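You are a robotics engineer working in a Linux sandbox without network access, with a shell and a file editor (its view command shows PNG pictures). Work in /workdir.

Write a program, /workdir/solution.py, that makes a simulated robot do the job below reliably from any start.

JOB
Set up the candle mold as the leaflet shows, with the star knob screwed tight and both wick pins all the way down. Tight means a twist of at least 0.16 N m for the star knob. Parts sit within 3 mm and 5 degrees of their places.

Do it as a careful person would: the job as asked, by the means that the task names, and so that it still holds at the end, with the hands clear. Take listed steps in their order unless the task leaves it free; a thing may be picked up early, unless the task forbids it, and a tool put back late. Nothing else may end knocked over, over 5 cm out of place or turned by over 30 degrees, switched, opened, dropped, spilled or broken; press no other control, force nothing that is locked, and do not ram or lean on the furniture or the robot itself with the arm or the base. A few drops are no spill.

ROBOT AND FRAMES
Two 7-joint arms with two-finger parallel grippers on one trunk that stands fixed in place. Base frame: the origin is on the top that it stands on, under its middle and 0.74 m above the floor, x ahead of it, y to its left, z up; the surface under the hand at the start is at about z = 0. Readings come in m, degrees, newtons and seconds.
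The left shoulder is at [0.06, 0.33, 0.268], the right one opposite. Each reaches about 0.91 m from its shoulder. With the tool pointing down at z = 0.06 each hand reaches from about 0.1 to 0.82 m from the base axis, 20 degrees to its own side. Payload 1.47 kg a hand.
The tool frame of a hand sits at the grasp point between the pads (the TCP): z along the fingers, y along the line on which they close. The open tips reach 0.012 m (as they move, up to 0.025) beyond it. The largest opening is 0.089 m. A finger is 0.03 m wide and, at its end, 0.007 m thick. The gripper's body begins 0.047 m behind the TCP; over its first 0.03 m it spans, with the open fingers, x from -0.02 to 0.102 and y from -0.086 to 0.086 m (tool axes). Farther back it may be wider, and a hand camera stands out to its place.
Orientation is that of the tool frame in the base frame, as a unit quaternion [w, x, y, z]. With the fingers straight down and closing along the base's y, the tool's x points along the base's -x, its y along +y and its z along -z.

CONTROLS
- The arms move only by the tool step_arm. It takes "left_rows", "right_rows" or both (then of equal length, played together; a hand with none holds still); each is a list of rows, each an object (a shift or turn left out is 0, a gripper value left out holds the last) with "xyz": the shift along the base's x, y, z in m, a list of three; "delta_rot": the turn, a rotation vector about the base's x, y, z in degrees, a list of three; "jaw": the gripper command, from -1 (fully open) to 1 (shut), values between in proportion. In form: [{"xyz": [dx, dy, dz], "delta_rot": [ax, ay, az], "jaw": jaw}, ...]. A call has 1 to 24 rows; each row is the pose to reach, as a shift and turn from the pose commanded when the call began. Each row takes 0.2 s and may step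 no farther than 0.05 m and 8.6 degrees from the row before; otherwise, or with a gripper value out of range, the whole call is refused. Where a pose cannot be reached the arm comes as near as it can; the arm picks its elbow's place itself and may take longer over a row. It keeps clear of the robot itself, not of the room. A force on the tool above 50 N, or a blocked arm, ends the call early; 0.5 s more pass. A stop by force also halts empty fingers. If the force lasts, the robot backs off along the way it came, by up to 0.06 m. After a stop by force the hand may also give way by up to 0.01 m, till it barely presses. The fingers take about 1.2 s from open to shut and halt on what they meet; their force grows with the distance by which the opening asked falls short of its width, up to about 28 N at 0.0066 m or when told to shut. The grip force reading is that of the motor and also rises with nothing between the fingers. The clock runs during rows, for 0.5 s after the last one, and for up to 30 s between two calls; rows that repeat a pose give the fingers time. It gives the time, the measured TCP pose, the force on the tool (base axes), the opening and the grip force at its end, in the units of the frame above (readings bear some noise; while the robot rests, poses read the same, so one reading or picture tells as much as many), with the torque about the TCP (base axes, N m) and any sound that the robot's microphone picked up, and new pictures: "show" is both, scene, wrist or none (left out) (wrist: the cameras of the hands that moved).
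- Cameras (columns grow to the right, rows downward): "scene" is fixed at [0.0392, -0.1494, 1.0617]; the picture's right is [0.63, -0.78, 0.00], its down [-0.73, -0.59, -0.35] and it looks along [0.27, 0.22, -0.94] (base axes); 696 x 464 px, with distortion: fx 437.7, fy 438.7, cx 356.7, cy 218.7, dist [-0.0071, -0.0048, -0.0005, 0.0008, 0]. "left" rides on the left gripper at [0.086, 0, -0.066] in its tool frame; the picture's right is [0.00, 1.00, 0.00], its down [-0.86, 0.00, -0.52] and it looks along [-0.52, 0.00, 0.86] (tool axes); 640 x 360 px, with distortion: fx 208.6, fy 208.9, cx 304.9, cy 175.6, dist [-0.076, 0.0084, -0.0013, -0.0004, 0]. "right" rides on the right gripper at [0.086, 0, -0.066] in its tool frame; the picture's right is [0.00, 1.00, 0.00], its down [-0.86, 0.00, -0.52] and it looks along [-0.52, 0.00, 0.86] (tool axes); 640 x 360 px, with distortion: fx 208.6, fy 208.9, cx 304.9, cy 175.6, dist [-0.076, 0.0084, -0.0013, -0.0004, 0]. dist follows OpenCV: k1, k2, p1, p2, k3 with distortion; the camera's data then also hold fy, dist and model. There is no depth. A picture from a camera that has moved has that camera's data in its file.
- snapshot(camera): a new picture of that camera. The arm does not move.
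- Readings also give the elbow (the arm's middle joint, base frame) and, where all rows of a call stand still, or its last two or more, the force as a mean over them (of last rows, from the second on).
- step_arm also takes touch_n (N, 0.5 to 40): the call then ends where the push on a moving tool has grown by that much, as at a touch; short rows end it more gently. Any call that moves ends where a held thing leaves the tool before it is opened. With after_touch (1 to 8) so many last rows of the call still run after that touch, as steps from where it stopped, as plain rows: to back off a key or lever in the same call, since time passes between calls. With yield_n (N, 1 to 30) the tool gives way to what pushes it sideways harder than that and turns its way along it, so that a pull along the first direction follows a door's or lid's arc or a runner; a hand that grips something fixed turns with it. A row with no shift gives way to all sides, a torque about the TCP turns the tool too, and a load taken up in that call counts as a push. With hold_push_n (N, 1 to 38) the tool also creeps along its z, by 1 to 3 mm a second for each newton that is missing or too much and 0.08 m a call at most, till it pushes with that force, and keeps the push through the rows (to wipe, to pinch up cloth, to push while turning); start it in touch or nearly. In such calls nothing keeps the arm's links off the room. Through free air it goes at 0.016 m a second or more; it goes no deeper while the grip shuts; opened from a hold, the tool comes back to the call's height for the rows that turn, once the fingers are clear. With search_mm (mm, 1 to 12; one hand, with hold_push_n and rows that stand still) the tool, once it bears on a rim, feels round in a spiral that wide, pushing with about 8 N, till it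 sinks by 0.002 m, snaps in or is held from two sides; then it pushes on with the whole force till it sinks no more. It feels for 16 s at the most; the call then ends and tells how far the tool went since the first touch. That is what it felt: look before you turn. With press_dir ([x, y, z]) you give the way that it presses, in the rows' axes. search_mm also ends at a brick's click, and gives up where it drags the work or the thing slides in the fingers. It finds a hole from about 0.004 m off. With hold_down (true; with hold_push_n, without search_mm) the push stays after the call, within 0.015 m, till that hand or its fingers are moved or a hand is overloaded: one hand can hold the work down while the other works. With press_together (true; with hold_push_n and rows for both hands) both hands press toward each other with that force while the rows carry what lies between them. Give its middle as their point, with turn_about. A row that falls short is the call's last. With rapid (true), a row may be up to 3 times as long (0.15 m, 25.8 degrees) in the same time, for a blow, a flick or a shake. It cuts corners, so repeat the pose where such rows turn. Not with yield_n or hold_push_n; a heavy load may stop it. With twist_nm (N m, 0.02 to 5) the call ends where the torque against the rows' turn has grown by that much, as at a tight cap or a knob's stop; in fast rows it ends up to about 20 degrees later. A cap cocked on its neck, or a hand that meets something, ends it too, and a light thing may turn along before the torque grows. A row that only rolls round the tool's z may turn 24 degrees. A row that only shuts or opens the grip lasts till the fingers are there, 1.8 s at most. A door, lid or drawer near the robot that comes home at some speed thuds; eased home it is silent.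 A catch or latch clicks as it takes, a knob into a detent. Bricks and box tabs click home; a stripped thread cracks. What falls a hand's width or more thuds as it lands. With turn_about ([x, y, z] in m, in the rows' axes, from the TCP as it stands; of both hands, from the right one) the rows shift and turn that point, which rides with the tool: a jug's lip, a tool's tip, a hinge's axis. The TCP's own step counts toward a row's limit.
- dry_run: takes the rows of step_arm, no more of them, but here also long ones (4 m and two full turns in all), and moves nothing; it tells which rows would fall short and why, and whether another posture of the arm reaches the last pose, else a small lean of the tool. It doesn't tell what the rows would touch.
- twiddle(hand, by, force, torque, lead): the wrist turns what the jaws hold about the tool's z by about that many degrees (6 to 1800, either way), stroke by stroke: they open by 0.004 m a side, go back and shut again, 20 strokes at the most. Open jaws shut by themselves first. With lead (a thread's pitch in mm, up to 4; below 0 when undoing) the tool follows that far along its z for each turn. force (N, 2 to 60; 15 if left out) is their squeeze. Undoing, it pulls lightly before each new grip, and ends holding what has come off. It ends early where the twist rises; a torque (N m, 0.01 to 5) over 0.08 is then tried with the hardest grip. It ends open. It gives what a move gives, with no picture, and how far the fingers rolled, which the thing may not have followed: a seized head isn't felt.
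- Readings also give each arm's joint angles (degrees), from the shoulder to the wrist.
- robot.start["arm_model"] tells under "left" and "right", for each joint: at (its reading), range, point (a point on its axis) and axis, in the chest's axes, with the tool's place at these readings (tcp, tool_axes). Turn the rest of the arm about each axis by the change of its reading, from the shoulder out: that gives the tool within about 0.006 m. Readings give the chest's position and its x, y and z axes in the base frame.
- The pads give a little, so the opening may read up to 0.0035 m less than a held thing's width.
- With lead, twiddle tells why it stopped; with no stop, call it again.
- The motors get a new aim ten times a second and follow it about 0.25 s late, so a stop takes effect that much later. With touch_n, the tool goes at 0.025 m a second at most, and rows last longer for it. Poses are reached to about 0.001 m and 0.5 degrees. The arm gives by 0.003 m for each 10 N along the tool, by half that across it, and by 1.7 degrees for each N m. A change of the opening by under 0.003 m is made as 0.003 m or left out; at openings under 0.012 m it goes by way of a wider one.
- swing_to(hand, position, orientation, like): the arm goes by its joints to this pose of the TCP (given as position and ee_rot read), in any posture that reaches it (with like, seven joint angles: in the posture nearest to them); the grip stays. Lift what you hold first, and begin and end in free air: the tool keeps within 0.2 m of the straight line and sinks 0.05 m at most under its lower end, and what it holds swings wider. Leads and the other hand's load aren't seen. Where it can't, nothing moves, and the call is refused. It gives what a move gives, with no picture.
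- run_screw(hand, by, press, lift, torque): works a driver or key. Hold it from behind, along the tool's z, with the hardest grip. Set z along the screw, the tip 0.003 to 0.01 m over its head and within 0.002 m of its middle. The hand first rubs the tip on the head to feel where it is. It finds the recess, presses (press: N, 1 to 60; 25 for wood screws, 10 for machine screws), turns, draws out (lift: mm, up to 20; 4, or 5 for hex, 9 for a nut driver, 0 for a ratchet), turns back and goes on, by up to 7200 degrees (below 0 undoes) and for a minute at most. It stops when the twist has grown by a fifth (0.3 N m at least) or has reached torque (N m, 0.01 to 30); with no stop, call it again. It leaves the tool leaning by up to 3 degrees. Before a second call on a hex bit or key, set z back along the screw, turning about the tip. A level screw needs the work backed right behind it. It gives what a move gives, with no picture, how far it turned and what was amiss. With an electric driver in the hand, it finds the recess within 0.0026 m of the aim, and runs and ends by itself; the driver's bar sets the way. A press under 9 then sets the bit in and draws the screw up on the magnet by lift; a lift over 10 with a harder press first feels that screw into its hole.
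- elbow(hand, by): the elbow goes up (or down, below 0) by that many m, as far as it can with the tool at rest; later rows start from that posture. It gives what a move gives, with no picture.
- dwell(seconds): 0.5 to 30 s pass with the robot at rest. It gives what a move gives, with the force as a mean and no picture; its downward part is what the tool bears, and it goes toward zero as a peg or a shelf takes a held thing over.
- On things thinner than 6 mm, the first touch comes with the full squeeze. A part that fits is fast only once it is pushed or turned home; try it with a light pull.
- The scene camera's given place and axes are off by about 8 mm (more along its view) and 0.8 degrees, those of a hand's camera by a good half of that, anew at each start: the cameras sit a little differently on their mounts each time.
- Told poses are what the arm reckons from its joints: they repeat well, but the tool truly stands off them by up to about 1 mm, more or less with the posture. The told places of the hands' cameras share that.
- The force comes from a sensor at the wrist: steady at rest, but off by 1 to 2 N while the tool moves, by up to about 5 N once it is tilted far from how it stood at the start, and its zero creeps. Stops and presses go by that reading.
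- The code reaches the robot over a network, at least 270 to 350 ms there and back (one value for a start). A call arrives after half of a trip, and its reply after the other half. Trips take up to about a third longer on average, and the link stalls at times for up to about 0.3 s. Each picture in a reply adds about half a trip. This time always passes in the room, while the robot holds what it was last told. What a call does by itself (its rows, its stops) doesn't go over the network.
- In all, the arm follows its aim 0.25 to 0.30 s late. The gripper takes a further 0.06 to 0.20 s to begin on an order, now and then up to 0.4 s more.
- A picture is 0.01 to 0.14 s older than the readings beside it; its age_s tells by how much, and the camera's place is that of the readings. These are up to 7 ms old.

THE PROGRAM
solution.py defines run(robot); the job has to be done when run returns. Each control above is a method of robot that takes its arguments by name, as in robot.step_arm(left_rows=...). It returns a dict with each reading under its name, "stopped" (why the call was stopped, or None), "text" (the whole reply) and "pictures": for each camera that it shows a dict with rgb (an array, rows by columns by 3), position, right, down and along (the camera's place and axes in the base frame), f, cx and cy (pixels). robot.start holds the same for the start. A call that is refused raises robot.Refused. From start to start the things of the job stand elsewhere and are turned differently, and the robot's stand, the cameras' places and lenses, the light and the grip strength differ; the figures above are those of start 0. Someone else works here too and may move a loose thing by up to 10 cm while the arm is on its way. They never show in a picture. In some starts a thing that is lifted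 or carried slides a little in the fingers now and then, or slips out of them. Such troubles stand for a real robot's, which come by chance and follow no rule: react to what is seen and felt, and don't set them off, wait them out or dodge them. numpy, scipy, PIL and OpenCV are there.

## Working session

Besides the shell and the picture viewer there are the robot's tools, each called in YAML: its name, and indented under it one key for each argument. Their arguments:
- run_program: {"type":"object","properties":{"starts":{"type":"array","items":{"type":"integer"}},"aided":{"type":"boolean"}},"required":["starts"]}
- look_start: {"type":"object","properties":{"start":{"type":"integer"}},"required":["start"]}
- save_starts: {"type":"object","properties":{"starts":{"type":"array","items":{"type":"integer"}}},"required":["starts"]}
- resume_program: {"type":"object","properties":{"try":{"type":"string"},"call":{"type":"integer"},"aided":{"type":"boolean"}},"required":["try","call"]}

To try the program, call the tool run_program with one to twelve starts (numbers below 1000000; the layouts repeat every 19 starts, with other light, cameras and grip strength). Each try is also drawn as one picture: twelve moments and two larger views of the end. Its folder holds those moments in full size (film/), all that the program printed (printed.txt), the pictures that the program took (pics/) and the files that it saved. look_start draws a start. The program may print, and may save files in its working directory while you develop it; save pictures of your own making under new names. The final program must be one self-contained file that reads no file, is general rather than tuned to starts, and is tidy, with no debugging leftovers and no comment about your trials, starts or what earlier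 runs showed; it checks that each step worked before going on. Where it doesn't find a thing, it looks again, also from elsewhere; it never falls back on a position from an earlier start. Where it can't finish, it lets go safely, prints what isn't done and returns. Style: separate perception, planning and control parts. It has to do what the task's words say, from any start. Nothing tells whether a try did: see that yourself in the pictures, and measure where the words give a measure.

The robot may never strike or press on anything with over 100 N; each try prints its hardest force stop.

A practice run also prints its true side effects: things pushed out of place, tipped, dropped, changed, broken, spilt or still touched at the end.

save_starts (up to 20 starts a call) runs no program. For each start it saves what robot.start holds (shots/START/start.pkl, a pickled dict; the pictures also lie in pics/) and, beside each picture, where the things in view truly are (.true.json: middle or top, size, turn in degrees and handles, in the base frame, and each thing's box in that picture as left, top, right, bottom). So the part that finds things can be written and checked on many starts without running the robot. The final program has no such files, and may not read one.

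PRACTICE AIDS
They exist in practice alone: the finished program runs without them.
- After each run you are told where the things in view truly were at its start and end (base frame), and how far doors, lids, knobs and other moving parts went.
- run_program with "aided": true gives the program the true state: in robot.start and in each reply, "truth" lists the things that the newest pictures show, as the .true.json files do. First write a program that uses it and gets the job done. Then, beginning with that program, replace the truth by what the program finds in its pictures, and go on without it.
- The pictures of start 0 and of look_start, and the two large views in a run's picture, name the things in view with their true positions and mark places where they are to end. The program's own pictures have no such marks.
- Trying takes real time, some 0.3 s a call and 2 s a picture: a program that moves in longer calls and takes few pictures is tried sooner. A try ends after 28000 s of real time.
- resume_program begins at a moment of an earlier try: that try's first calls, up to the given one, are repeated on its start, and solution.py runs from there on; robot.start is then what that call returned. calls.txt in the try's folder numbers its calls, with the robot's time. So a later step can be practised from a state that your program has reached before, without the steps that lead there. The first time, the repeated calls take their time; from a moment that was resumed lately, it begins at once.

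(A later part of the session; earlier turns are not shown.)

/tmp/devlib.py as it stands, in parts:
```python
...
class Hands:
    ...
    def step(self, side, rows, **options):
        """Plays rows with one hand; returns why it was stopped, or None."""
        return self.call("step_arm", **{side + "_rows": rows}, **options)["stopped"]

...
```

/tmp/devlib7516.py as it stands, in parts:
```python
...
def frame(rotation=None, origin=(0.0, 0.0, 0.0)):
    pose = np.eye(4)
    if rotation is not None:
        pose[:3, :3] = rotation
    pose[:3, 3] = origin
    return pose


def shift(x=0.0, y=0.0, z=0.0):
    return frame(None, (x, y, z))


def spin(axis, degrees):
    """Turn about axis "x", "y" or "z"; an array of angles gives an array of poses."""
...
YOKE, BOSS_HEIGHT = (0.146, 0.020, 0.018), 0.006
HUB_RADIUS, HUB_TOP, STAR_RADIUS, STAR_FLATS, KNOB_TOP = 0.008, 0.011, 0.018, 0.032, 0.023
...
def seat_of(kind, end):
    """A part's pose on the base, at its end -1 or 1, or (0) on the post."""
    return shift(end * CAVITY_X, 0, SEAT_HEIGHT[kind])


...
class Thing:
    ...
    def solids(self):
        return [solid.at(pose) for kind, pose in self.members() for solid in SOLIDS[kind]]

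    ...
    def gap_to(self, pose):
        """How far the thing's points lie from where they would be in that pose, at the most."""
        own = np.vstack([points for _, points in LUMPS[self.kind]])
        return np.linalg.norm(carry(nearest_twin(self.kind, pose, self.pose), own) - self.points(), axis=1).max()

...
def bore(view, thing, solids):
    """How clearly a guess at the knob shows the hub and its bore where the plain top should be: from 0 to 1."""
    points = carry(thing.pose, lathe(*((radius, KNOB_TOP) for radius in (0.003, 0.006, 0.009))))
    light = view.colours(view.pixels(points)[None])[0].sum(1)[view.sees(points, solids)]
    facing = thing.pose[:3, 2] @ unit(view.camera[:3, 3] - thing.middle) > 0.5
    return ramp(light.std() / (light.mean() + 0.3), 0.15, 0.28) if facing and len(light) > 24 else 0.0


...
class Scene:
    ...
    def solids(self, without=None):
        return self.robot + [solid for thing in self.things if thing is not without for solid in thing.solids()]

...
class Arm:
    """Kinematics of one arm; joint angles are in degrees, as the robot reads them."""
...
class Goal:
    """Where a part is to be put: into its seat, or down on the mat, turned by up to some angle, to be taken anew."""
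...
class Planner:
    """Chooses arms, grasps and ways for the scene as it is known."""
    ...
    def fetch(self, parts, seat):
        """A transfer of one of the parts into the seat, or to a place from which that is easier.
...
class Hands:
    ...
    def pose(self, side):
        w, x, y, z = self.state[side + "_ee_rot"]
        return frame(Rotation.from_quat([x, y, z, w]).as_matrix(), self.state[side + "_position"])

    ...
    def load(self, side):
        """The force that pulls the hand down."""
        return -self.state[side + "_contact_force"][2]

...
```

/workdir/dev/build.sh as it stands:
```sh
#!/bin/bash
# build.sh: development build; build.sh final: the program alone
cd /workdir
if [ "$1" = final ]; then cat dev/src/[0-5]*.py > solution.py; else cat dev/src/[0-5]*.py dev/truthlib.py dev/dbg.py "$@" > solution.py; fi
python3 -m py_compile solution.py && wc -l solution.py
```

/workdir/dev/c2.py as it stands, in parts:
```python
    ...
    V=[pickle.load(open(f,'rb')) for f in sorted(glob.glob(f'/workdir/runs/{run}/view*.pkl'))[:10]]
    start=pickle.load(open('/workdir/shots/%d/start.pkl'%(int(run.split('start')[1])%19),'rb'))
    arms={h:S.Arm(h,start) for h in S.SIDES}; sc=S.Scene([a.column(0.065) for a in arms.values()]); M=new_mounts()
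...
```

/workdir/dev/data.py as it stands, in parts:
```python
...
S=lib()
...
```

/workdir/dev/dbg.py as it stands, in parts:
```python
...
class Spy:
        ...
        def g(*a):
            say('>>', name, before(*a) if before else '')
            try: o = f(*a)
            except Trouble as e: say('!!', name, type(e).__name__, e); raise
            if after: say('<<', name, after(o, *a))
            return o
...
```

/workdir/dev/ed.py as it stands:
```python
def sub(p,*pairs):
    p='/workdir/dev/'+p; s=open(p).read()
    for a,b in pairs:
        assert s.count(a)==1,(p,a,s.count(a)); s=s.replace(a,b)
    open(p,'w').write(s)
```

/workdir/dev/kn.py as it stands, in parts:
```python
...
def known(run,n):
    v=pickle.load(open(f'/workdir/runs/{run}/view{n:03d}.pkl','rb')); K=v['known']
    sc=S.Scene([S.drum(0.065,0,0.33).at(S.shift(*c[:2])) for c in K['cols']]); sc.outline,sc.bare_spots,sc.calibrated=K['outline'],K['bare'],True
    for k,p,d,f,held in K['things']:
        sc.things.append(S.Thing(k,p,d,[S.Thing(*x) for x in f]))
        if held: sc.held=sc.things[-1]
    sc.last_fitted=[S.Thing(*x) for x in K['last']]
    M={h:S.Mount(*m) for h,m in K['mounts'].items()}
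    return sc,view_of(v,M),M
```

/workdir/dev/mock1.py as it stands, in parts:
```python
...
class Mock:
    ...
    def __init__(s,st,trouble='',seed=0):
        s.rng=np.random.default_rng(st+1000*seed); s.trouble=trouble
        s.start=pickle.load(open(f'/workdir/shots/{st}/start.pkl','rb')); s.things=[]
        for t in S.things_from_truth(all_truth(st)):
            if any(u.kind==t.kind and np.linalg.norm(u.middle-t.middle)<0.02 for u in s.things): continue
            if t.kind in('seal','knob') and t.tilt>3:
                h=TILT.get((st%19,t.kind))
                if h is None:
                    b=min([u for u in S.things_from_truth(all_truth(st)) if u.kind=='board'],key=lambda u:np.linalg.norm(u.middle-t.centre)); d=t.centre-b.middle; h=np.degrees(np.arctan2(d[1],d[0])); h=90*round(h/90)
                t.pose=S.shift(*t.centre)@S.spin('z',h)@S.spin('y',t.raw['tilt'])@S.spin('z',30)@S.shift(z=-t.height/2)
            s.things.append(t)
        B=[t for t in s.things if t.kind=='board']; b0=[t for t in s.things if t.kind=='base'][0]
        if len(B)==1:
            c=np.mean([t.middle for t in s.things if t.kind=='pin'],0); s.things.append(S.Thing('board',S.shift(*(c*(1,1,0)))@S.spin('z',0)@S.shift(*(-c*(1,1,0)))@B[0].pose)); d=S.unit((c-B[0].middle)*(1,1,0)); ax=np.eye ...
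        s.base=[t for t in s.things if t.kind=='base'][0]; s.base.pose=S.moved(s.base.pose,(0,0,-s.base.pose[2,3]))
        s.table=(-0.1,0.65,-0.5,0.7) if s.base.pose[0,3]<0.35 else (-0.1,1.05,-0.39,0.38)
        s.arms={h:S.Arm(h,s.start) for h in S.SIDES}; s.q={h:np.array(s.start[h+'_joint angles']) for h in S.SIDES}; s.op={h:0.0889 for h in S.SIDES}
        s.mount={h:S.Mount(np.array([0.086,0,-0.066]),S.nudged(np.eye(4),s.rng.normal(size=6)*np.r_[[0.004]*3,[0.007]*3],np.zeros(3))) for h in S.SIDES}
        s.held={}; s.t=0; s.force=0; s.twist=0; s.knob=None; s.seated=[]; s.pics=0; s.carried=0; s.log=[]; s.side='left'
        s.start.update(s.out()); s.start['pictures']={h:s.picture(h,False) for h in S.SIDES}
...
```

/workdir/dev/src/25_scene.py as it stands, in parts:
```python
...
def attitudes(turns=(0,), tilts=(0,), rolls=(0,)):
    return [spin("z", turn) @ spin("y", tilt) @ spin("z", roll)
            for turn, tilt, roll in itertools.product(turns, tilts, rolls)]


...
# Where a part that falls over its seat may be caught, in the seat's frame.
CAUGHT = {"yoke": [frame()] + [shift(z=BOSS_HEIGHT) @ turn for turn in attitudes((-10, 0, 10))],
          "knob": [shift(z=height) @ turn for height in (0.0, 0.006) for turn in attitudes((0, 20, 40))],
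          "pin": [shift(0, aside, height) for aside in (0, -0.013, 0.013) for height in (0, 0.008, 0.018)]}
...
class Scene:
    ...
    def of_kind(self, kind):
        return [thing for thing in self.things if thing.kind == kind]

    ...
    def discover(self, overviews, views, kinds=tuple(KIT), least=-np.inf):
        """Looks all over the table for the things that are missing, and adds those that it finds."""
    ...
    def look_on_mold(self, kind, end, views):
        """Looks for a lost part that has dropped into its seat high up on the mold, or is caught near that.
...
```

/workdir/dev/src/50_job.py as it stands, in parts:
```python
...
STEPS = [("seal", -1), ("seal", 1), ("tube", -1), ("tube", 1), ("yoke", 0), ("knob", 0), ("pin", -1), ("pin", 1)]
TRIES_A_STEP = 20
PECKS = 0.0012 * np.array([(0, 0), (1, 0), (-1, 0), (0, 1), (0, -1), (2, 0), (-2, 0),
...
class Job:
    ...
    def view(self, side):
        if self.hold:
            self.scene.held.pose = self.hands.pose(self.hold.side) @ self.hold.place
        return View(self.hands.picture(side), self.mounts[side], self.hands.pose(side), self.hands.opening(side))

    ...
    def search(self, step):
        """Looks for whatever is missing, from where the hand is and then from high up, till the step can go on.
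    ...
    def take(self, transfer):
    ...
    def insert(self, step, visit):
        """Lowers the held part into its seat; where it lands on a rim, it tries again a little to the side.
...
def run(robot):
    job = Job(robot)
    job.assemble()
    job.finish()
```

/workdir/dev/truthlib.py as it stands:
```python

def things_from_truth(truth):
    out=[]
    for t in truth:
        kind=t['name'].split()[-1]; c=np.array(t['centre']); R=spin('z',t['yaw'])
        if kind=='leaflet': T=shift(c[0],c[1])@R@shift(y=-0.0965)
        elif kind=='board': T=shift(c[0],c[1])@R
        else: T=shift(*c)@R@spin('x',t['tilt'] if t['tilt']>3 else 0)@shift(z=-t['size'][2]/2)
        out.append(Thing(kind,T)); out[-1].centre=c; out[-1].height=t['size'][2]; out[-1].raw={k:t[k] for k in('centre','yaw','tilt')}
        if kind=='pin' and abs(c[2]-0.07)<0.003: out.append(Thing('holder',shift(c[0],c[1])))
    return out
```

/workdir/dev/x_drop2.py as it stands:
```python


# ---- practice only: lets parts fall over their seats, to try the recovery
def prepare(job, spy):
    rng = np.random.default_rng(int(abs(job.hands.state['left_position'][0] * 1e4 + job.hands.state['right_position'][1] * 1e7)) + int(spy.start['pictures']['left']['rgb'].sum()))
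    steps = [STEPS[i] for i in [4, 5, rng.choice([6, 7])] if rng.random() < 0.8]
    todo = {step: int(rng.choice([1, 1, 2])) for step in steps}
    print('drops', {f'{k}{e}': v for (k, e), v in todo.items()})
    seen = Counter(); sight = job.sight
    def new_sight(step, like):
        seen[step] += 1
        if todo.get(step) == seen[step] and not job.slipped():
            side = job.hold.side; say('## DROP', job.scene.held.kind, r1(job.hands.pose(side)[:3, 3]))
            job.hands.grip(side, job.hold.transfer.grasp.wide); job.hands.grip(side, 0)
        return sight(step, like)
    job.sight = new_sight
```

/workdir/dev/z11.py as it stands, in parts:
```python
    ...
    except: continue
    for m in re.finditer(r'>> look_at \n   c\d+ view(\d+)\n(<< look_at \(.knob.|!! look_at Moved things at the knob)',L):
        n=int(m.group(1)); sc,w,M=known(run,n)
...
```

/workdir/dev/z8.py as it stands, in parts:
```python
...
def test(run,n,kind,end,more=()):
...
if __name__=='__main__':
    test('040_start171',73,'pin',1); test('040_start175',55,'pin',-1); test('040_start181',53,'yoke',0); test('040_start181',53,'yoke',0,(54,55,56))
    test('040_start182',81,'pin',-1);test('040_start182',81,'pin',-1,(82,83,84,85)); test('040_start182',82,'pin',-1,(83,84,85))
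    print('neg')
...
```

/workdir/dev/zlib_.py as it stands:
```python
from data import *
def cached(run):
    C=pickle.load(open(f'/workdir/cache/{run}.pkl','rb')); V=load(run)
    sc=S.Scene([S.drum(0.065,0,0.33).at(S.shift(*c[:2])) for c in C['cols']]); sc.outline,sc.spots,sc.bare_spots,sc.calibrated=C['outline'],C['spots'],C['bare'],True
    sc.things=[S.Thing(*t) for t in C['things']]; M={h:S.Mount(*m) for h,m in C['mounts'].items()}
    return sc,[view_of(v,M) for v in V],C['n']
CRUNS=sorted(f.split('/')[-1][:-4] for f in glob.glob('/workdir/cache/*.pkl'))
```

View /tmp/b.png

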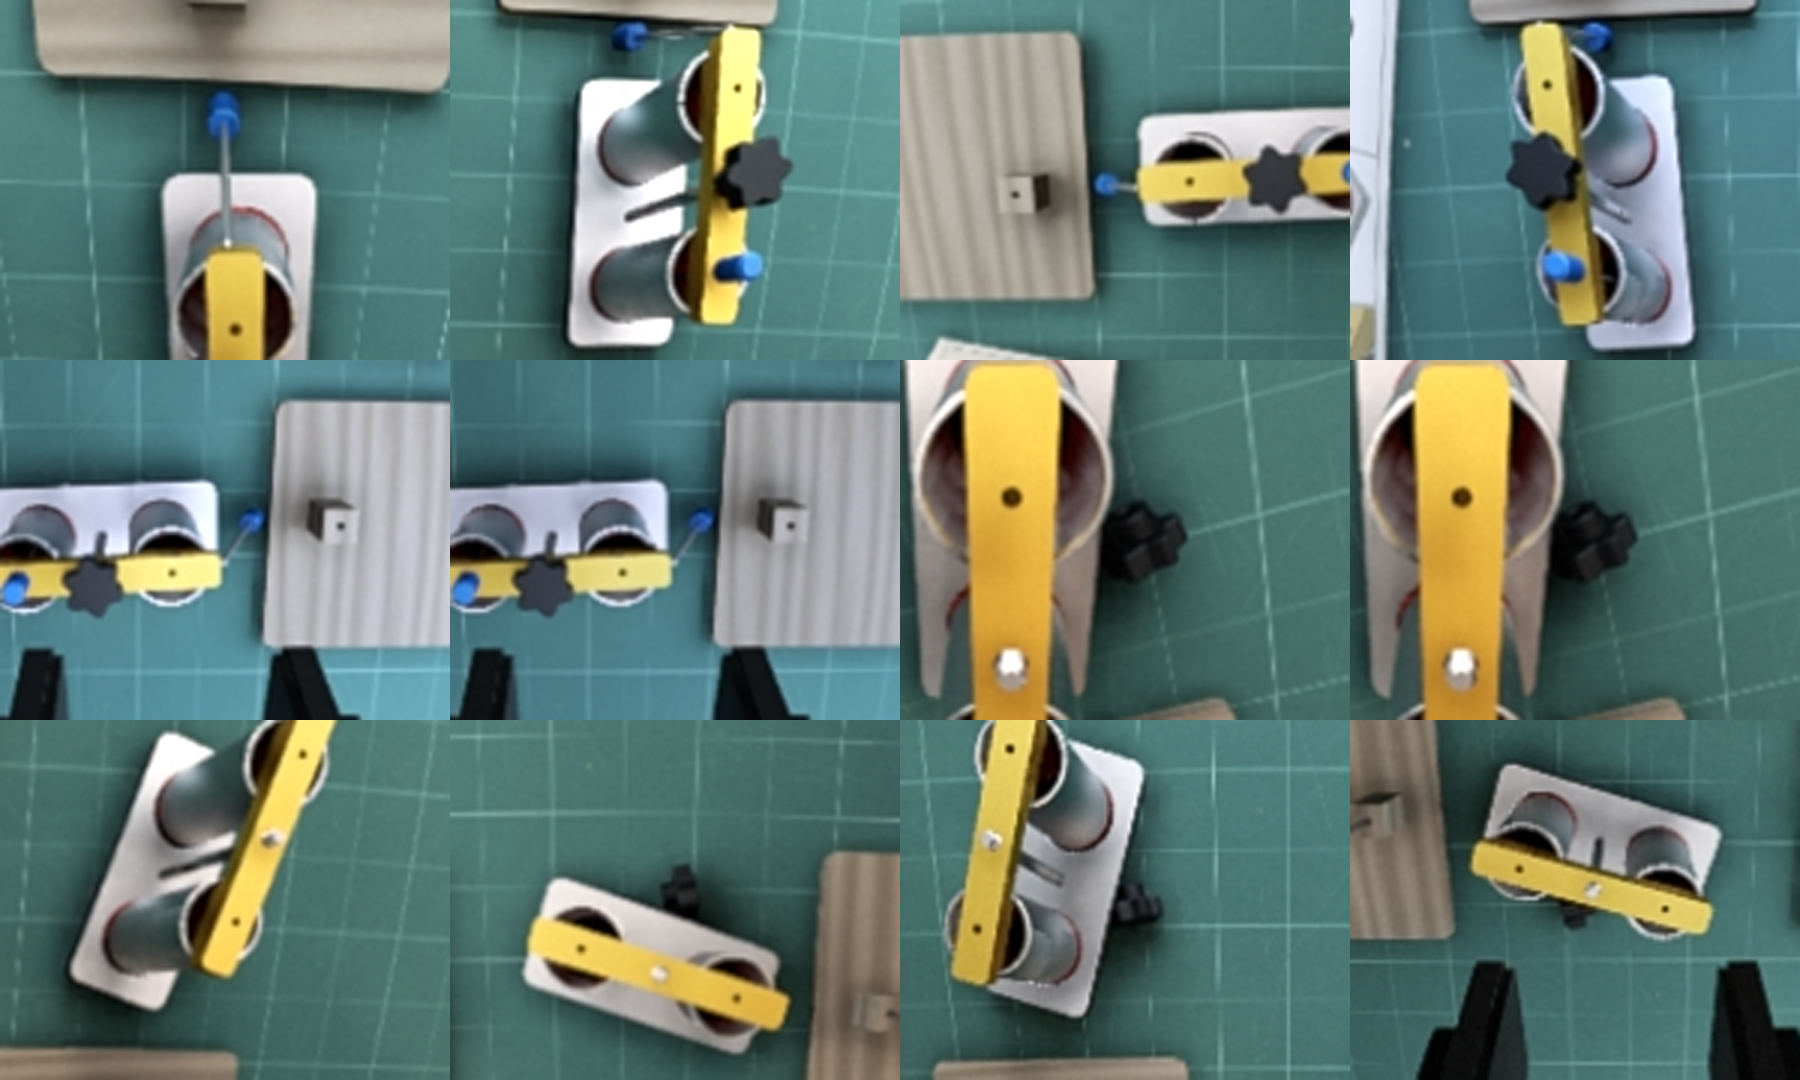

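```bash
cd /workdir/dev; cat src/35_grasps.py
```

```text
@dataclass(eq=False)
class Grasp:
    """A tool pose in the part's frame, the opening that holds the part, and the opening to come with."""
    pose: np.ndarray
    width: float
    pitch: float
    cost: float

    @property
    def wide(self):
        return min(self.width + 0.018, FULL_OPENING)

    @property
    def in_line(self):
        """Whether a roll of the hand turns the part about its own axis."""
        return angle_between(self.pose[:3, 2], -UP) < 4 and np.linalg.norm(invert(self.pose)[:2, 3]) < 0.003


def pinch(width, spot, pitch, across=0.0, depth=0.0, cost=0.0):
    """A grasp that closes along the y of a frame in the part, coming down its z but for the pitch.

    The frame's origin lies "depth" behind the fingertips and "across" off their middle.
    """
    pose = spot @ spin("x", 180) @ spin("y", pitch) @ shift(-across, 0, depth - tip_reach(width))
    return Grasp(pose, width, pitch, cost + 0.3 * (pitch < 0))


def usual_grasps(kind):
    """Grasps from about the part's upper side that leave its foot free for the seat."""
    for pitch in range(-60, 61, 10):
        sine, cost = np.sin(np.radians(abs(pitch))), (abs(pitch) / 25) ** 1.5
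        corner = -np.sign(pitch) * min(0.008, 0.0004 * abs(pitch))
        dip = (0.015 - abs(corner)) * sine
        if kind == "seal" and abs(pitch) <= 40:
            yield pinch(2 * FLANGE_RADIUS, shift(z=0.0045 + dip), pitch, corner, cost=cost)
        elif kind == "tube":
            for grip, more in ((0.030, 0.0), (0.018, 1.0)):
                yield pinch(2 * TUBE_RADIUS, shift(z=TUBE_LENGTH - grip), pitch, corner, cost=cost + more)
        elif kind == "yoke" and abs(pitch) <= 30:
            yield pinch(YOKE[1], shift(z=0.004 + 0.015 * sine), pitch, cost=cost)
        elif kind == "knob":
            spot = shift(z=max(HUB_TOP, 0.003 + 0.015 * sine))
            yield pinch(STAR_FLATS, spot, pitch, cost=cost)
            yield pinch(2 * STAR_RADIUS, spot @ spin("z", 30), pitch, cost=cost + 1)
        elif kind == "pin":
            yield pinch(2 * HEAD_RADIUS, shift(z=HEAD_BOTTOM + 0.003 + dip), pitch, corner, cost=cost)


# Where else a part can be pinched: (width, frame in the part, least depth between the pads).
PINCHES = {
    "seal": [(2 * FLANGE_RADIUS, shift(z=0.006), 0.001), (2 * PLUG_RADIUS, shift(z=0.013), 0.002)],
    "tube": [(2 * TUBE_RADIUS, shift(z=TUBE_LENGTH - grip), 0.004) for grip in (0.024, 0.012)],
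    "yoke": [(YOKE[1], shift(x, 0, z), 0.002) for x, z in ((0.0, 0.012), (-0.055, 0.009), (0.055, 0.009))]
    + [(YOKE[2], shift(0.05, 0, 0.009) @ spin("x", turn), 0.002) for turn in (-90, 90)],
    "knob": [(STAR_FLATS, shift(z=0.017), 0.003)]
    + [(2 * STAR_RADIUS, shift(z=height) @ spin("z", 30), 0.002) for height in (0.017, 0.0135)],
    "pin": [(2 * HEAD_RADIUS, shift(z=0.107), 0.002)]
    + [(2 * SHAFT_RADIUS, shift(z=height), 0.0015) for height in (0.075, 0.05)],
}


def other_grasps(kind, step):
    """Grasps from any side, for parts that lie awkwardly.

    A seal's plug is the last resort, since the shutting fingers may land on the flange.
    """
    for (width, spot, depth), pitch, across in itertools.product(PINCHES[kind], range(-180, 180, step),
                                                                 (0.0, -0.009, 0.009)):
        depth += 0.003 * abs(np.sin(np.radians(pitch))) * (kind != "pin")
        cost = 2 + abs(pitch) / 60 + 50 * abs(across) + 100 * abs(spot[0, 3]) + 4 * (width == 2 * PLUG_RADIUS)
        yield pinch(width, spot, pitch, across, depth, cost)


@dataclass
class Visit:
    """A reach to a tool pose: the first posture, the corners of the ways in and out, and the gap under the part."""
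    side: str
    joints: np.ndarray
    way_in: list
    way_out: list
    cost: float
    gap: float = 0.0


CLEAR_HEIGHT, BACK_OFF = 0.145, 0.04


def ways_up(arm, pose, first, below):
    """Ways from a tool pose, through a first shift, to where what hangs "below" the TCP is over everything."""
    near = moved(pose, first)
    home = unit((arm.shoulder - pose[:3, 3]) * (1, 1, 0))
    rise = max(CLEAR_HEIGHT + below - near[2, 3], 0.015)
    for inward in (0.0, 0.04, 0.09, 0.15, -0.05):
        yield [near, moved(near, rise * UP + inward * home)]


def hang_of(load):
    return max(0.03, -min(solid.surface()[:, 2].min() for solid in load.solids()))


def plan_visit(space, pose, opening, load, lift, joints_now, taking, roll):
    """Plans the empty way (along the fingers) and the loaded way (upward) to and from a tool pose."""
    arm = space.arm
    postures = arm.postures(pose)
    if not len(postures):
        return None
    costs = arm.strain(postures) + np.abs(postures - joints_now).max(1) / 300
    costs[(space.link_gaps(postures) < 0) | (arm.room_to_roll(postures) < roll)] = np.inf
    below = hang_of(Thing(load.kind, frame(pose[:3, :3]) @ load.pose))

    def load_passes(path):
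        """A part that is taken from right beside something only has to get steadily away from that."""
        tools = arm.tool(path[int(lift / 0.012) + 1:])
        gaps, way = space.load_gaps(tools, load), cdist(tools[:, :3, 3], tools[:1, :3, 3])
        return (gaps > taking * np.minimum(gaps[0] - 0.001 + 0.15 * way, 0)).all()

    def hand_passes(path):
        """The open hand has to keep off the part itself."""
        centres, radii = hand_balls(opening)
        return all((solid.at(pose).distance(carry(arm.tool(path), centres)) > radii).all() for solid in load.solids())

    def first_free(joints, ways, passes):
        for way in ways:
            path = arm.follow(joints, way)
            if path is not None and space.path_gaps(path, opening).min() > 0 and passes(path):
                return way, path[-1]
        return None

    for _ in range(4):
        best = int(np.argmin(costs))
        if not np.isfinite(costs[best]):
            break
        joints, cost = postures[best], costs[best]
        costs[np.abs(postures - joints).max(1) < 25] = np.inf
        empty = first_free(joints, ways_up(arm, pose, -BACK_OFF * pose[:3, 2], 0.03), hand_passes)
        loaded = empty and first_free(joints, ways_up(arm, pose, lift * UP, below), load_passes)
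        if loaded:
            (way_in, begin), (way_out, _) = (empty, loaded) if taking else (loaded, empty)
            return Visit(arm.side, begin, way_in[::-1] + [pose], way_out, float(cost))
    return None


def tool_poses(space, part_poses, grasp):
    """The (cost, tool pose) pairs of a grasp at which the hand is free and maybe in reach, cheapest first."""
    poses = part_poses @ grasp.pose
    wrist = poses[:, :3, 3] - WRIST_TO_TCP[2] * poses[:, :3, 2] - space.arm.shoulder
    poses = poses[(poses[:, 2, 2] < -0.3) & (np.linalg.norm(wrist, axis=1) < 0.72)]
    if not len(poses):
        return []
    gaps = np.minimum(space.hand_gaps(poses, grasp.wide), space.hand_gaps(poses, grasp.width))
    costs = (np.maximum(0, 1 - gaps / 0.015) ** 2).sum(1) + 2 * (1 + poses[:, 2, 2]) + 3 * np.abs(poses[:, 2, 1])
    return [(costs[i], poses[i]) for i in np.argsort(costs) if gaps[i].min() > 0]


def best_visit(space, kind, part_poses, grasp, joints_now, taking, lift, roll=0.0):
    """The best of the first few visits that work with this grasp at any of the part's poses."""
    load, best, tries = Thing(kind, invert(grasp.pose)), None, 0
    for cost, pose in tool_poses(space, part_poses, grasp):
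        if best is not None and (cost + 0.3 > best.cost or tries > 5):
            break
        visit = plan_visit(space, pose, grasp.wide, load, lift, joints_now, taking, roll)
        tries += visit is not None
        if visit is not None and (best is None or visit.cost + cost < best.cost):
            visit.cost += cost
            best = visit
    return best
```

```bash
cd /workdir/dev; export OMP_NUM_THREADS=1; cat > /tmp/e4.py <<'E'
import sys; sys.path.insert(0,'/workdir/dev')
from ed import sub
sub('src/35_grasps.py',
('''    "knob": [(STAR_FLATS, shift(z=0.017), 0.003)]
''','''    "knob": [(STAR_FLATS, shift(z=0.017), 0.003), (KNOB_TOP, shift(z=KNOB_TOP / 2) @ spin("x", 90), 0.003)]
'''))
sub('src/25_scene.py',
('''CAUGHT = {"yoke": [frame()] + [shift(z=BOSS_HEIGHT) @ turn for turn in attitudes((-10, 0, 10))],
''','''CAUGHT = {"yoke": [frame(), *shift(z=BOSS_HEIGHT) @ spin("z", (-10, 0, 10)),
                   *shift(z=0.016) @ spin("x", (-35, -15, 15, 35))],
'''),
('''[shift(z=height) @ turn for height in (0.0, 0.006) for turn in attitudes((0, 20, 40))]''','''[shift(z=height) @ spin("z", turn) for height in (0.0, 0.006) for turn in (0, 20, 40)]'''))
sub('src/50_job.py',('TRIES_A_STEP = 20','TRIES_A_STEP = 30'))
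E
python3 /tmp/e4.py; cat > z14.py <<'E'
from z8 import *
import time
test('041_start188',40,'yoke',0); test('041_start188',40,'yoke',0,(41,42,43,44))
for r,n in (('040_start181',53),('041_start186',None),('041_start189',None),('041_start190',None),('041_start193',None),('041_start194',None),('041_start195',None),('041_start187',None)):
    L=open(f'/workdir/runs/{r}/log.txt').read(); n=n or int(re.search(r'view(\d+)',L[L.index('## DROP yoke'):]).group(1))+1
    test(r,n,'yoke',0)
def planner(run,sc,n):
    start=pickle.load(open('/workdir/shots/%d/start.pkl'%(int(run.split('start')[1])%19),'rb'))
    arms={h:S.Arm(h,start) for h in S.SIDES}; st=pickle.load(open(f'/workdir/runs/{run}/view{n:03d}.pkl','rb'))['state']
    return S.Planner(arms,sc,lambda h:np.array(st[h+'_joint angles']))
def plan(run,n,sc,step):
    P=planner(run,sc,n); t=time.time()
    try: T=P.fetch(sc.of_kind(step[0]),S.Goal(sc.of_kind('base')[0].pose@S.seat_of(*step),True)); print(run,T.take.side,T.grasp.width,T.grasp.pitch,round(T.cost,1),T.goal.on_mold,round(time.time()-t))
    except S.Stuck as e: print(run,e,round(time.time()-t))
sc,w,M=known('041_start188',40); sc.look_on_mold('yoke',0,[w]); print([(t.middle,t.tilt) for t in sc.of_kind('yoke')])
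if sc.of_kind('yoke'): plan('041_start188',40,sc,('yoke',0))
sc,w,M=known('041_start194',45); sc.discover([w],[w],['knob']); print([(t.middle,t.tilt,t.pose[:3,2]) for t in sc.of_kind('knob')]); plan('041_start194',45,sc,('knob',0))
sc,w,M=known('040_start182',66); sc.things.remove(sc.of_kind('pin')[0]); sc.discover([w],[w],['pin']); print([(t.middle,t.tilt) for t in sc.of_kind('pin')]); plan('040_start182',66,sc,('pin',1))
E
python3 z14.py; cat z4.py | head -30; ls /workdir/cache | wc -l
```

```text
041_start188 40 () yoke 0 merit 0.37 gap 23.9 [ 0.1 -4.7 16.4] tilt 38.3
041_start188 40 (41, 42, 43, 44) yoke 0 merit 0.38 gap 24.2 [ 0.2 -4.8 16.6] tilt 38.7
040_start181 53 () yoke 0 merit 0.36 gap 2.2 [-1.3 -0.5 -1.3] tilt 1.3
041_start186 40 () yoke 0 merit 0.28 gap 4.0 [ 1.2  0.5 -2. ] tilt 1.5
041_start189 39 () yoke 0 merit 0.31 gap 2.7 [ 1.   0.  -1.5] tilt 1.0
041_start190 40 () yoke 0 merit 0.38 gap 2.3 [ 1.3 -0.  -1.5] tilt 0.2
041_start193 40 () yoke 0 merit 0.40 gap 2.2 [-1.5  0.5 -0.7] tilt 1.3
041_start194 40 () yoke 0 merit 0.29 gap 1.4 [-0.2  0.3 -0.5] tilt 1.1
041_start195 49 () yoke 0 merit 0.30 gap 3.1 [-0.5 -0.4 -1.8] tilt 1.2
041_start187 40 () yoke 0 merit 0.32 gap 1.4 [-0.5  0.1 -0.7] tilt 0.9
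[(array([ 0.4754, -0.05  ,  0.123 ]), 38.274018337951)]
041_start188 right 0.02 10 5.3 True 3
[(array([ 0.4632, -0.1061,  0.0163]), 90.43610270737204, array([-0.9757, -0.2188, -0.0076]))]
041_start194 right 0.023 0 6.0 False 4
[(array([ 0.2909, -0.0442,  0.0375]), 62.170477391712616)]
040_start182 right 0.014 40 5.2 True 16
"""single-view and multi-view candidates, true and false"""
from zlib_ import *
import time
def raw(sc,kind,overviews,views):
    out=[]
    for i,sign in enumerate(S.SIGNS[kind]):
        first=0
        for place,match in S.itertools.islice(((p,m) for p,m in S.sightings(overviews,sign,sc.solids(),S.TABLE_MIDDLE,S.TABLE_SPAN) if sc.on_table(p[:3,3])),3):
            first=max(first,match)
            if match<0.35*first: break
            poses=[place@a for a in sign.attitudes]; gs=[g for p in poses for g in sc.resting(kind,S.moved(p,-p[:3,:3]@sign.anchor*(1,1,0)))]
            merit,g=sc.best_guess(gs,views,None); P=g.points()[::5]
            cut=[-min(s.distance(P).min() for s in ss) for ss in (sc.robot,[s for t in sc.things if t.kind not in S.FLAT_LYING for s in t.solids()],[s for t in sc.things if t.kind=='leaflet' for s in t.solids()],[s for t in sc.things if t.kind in('base','board') for s in t.solids()])]
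            out.append(dict(sign=i,match=match,merit=merit,pose=g.pose,mid=g.middle,tilt=g.tilt,cut=cut))
    return out
if __name__=='__main__':
    k=int(sys.argv[1]); res=[]; rng=np.random.default_rng(k)
    for run in CRUNS[k::2]:
        sc,W,n=cached(run); t0=time.time()
        for kind in('seal','tube','tube','knob','yoke','pin'):
            ts=sc.of_kind(kind)
            if not ts: continue
            t=ts[rng.integers(len(ts))]; gone=[t]+[h for h in sc.of_kind('holder') if kind=='pin' and np.linalg.norm(h.pose[:2,3]-t.pose[:2,3])<0.01]
            keep=sc.things; sc.things=[u for u in keep if u not in gone]
            for sel in ([int(rng.integers(4,n+1))],[n],[0,1,2,3]):
                ws=[W[i] for i in sel]; vis=max(w.sees(t.points()[::7]+0.002*S.UP,sc.solids()).mean() for w in ws)
                c=raw(sc,kind,ws,ws)
                for x in c: x['gap']=t.gap_to(x['pose']); x['off']=np.linalg.norm(x['mid']-t.middle); x['other']=min([np.linalg.norm(x['mid']-u.middle) for u in sc.of_kind(kind)],default=1)
                res.append(dict(run=run,kind=kind,sel=sel,vis=vis,dist=min(np.linalg.norm(w.camera[:3,3]-t.middle) for w in ws),tilt=t.tilt,c=c))
            sc.things=keep
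46
```

```bash
cd /workdir/dev; export OMP_NUM_THREADS=1; cat > z15.py <<'E'
from zlib_ import *
k=int(sys.argv[1])
for run in CRUNS[k::2]:
    sc,W,n=cached(run); old=[t for t in sc.things if t.kind in('pin','knob')]
    sc.things=[t for t in sc.things if t.kind not in('pin','knob','holder')]
    sc.discover(W[:4],W[:n],('pin','knob')); out=[]
    for t in old:
        c=sc.of_kind(t.kind); g=min(c,key=lambda u:np.linalg.norm(u.middle-t.middle)) if c else None
        if g is None or t.gap_to(g.pose)>0.003: out.append((t.kind,round(t.tilt),g and round(g.tilt),g and round(t.gap_to(g.pose)*1000)))
    kn=sc.of_kind('knob'); fl=[round(float(S.bore(w,kn[0],sc.solids(kn[0]))),1) for w in W[:n]] if kn else None
    print(run,out,[f for f in fl if f>0],flush=True)
E
(python3 z15.py 0 > /tmp/z15a.txt & python3 z15.py 1 > /tmp/z15b.txt; wait); cat /tmp/z15a.txt /tmp/z15b.txt | grep -v "\[\] \[\]"; cat /tmp/z15?.txt | wc -l
```

```text
028_start121 [] [0.3]
038_start140 [] [0.9]
038_start147 [] [0.1]
46
```

```bash
cd /workdir/dev; ./build.sh dev/x_drop2.py
```

```text
2383 solution.py
```

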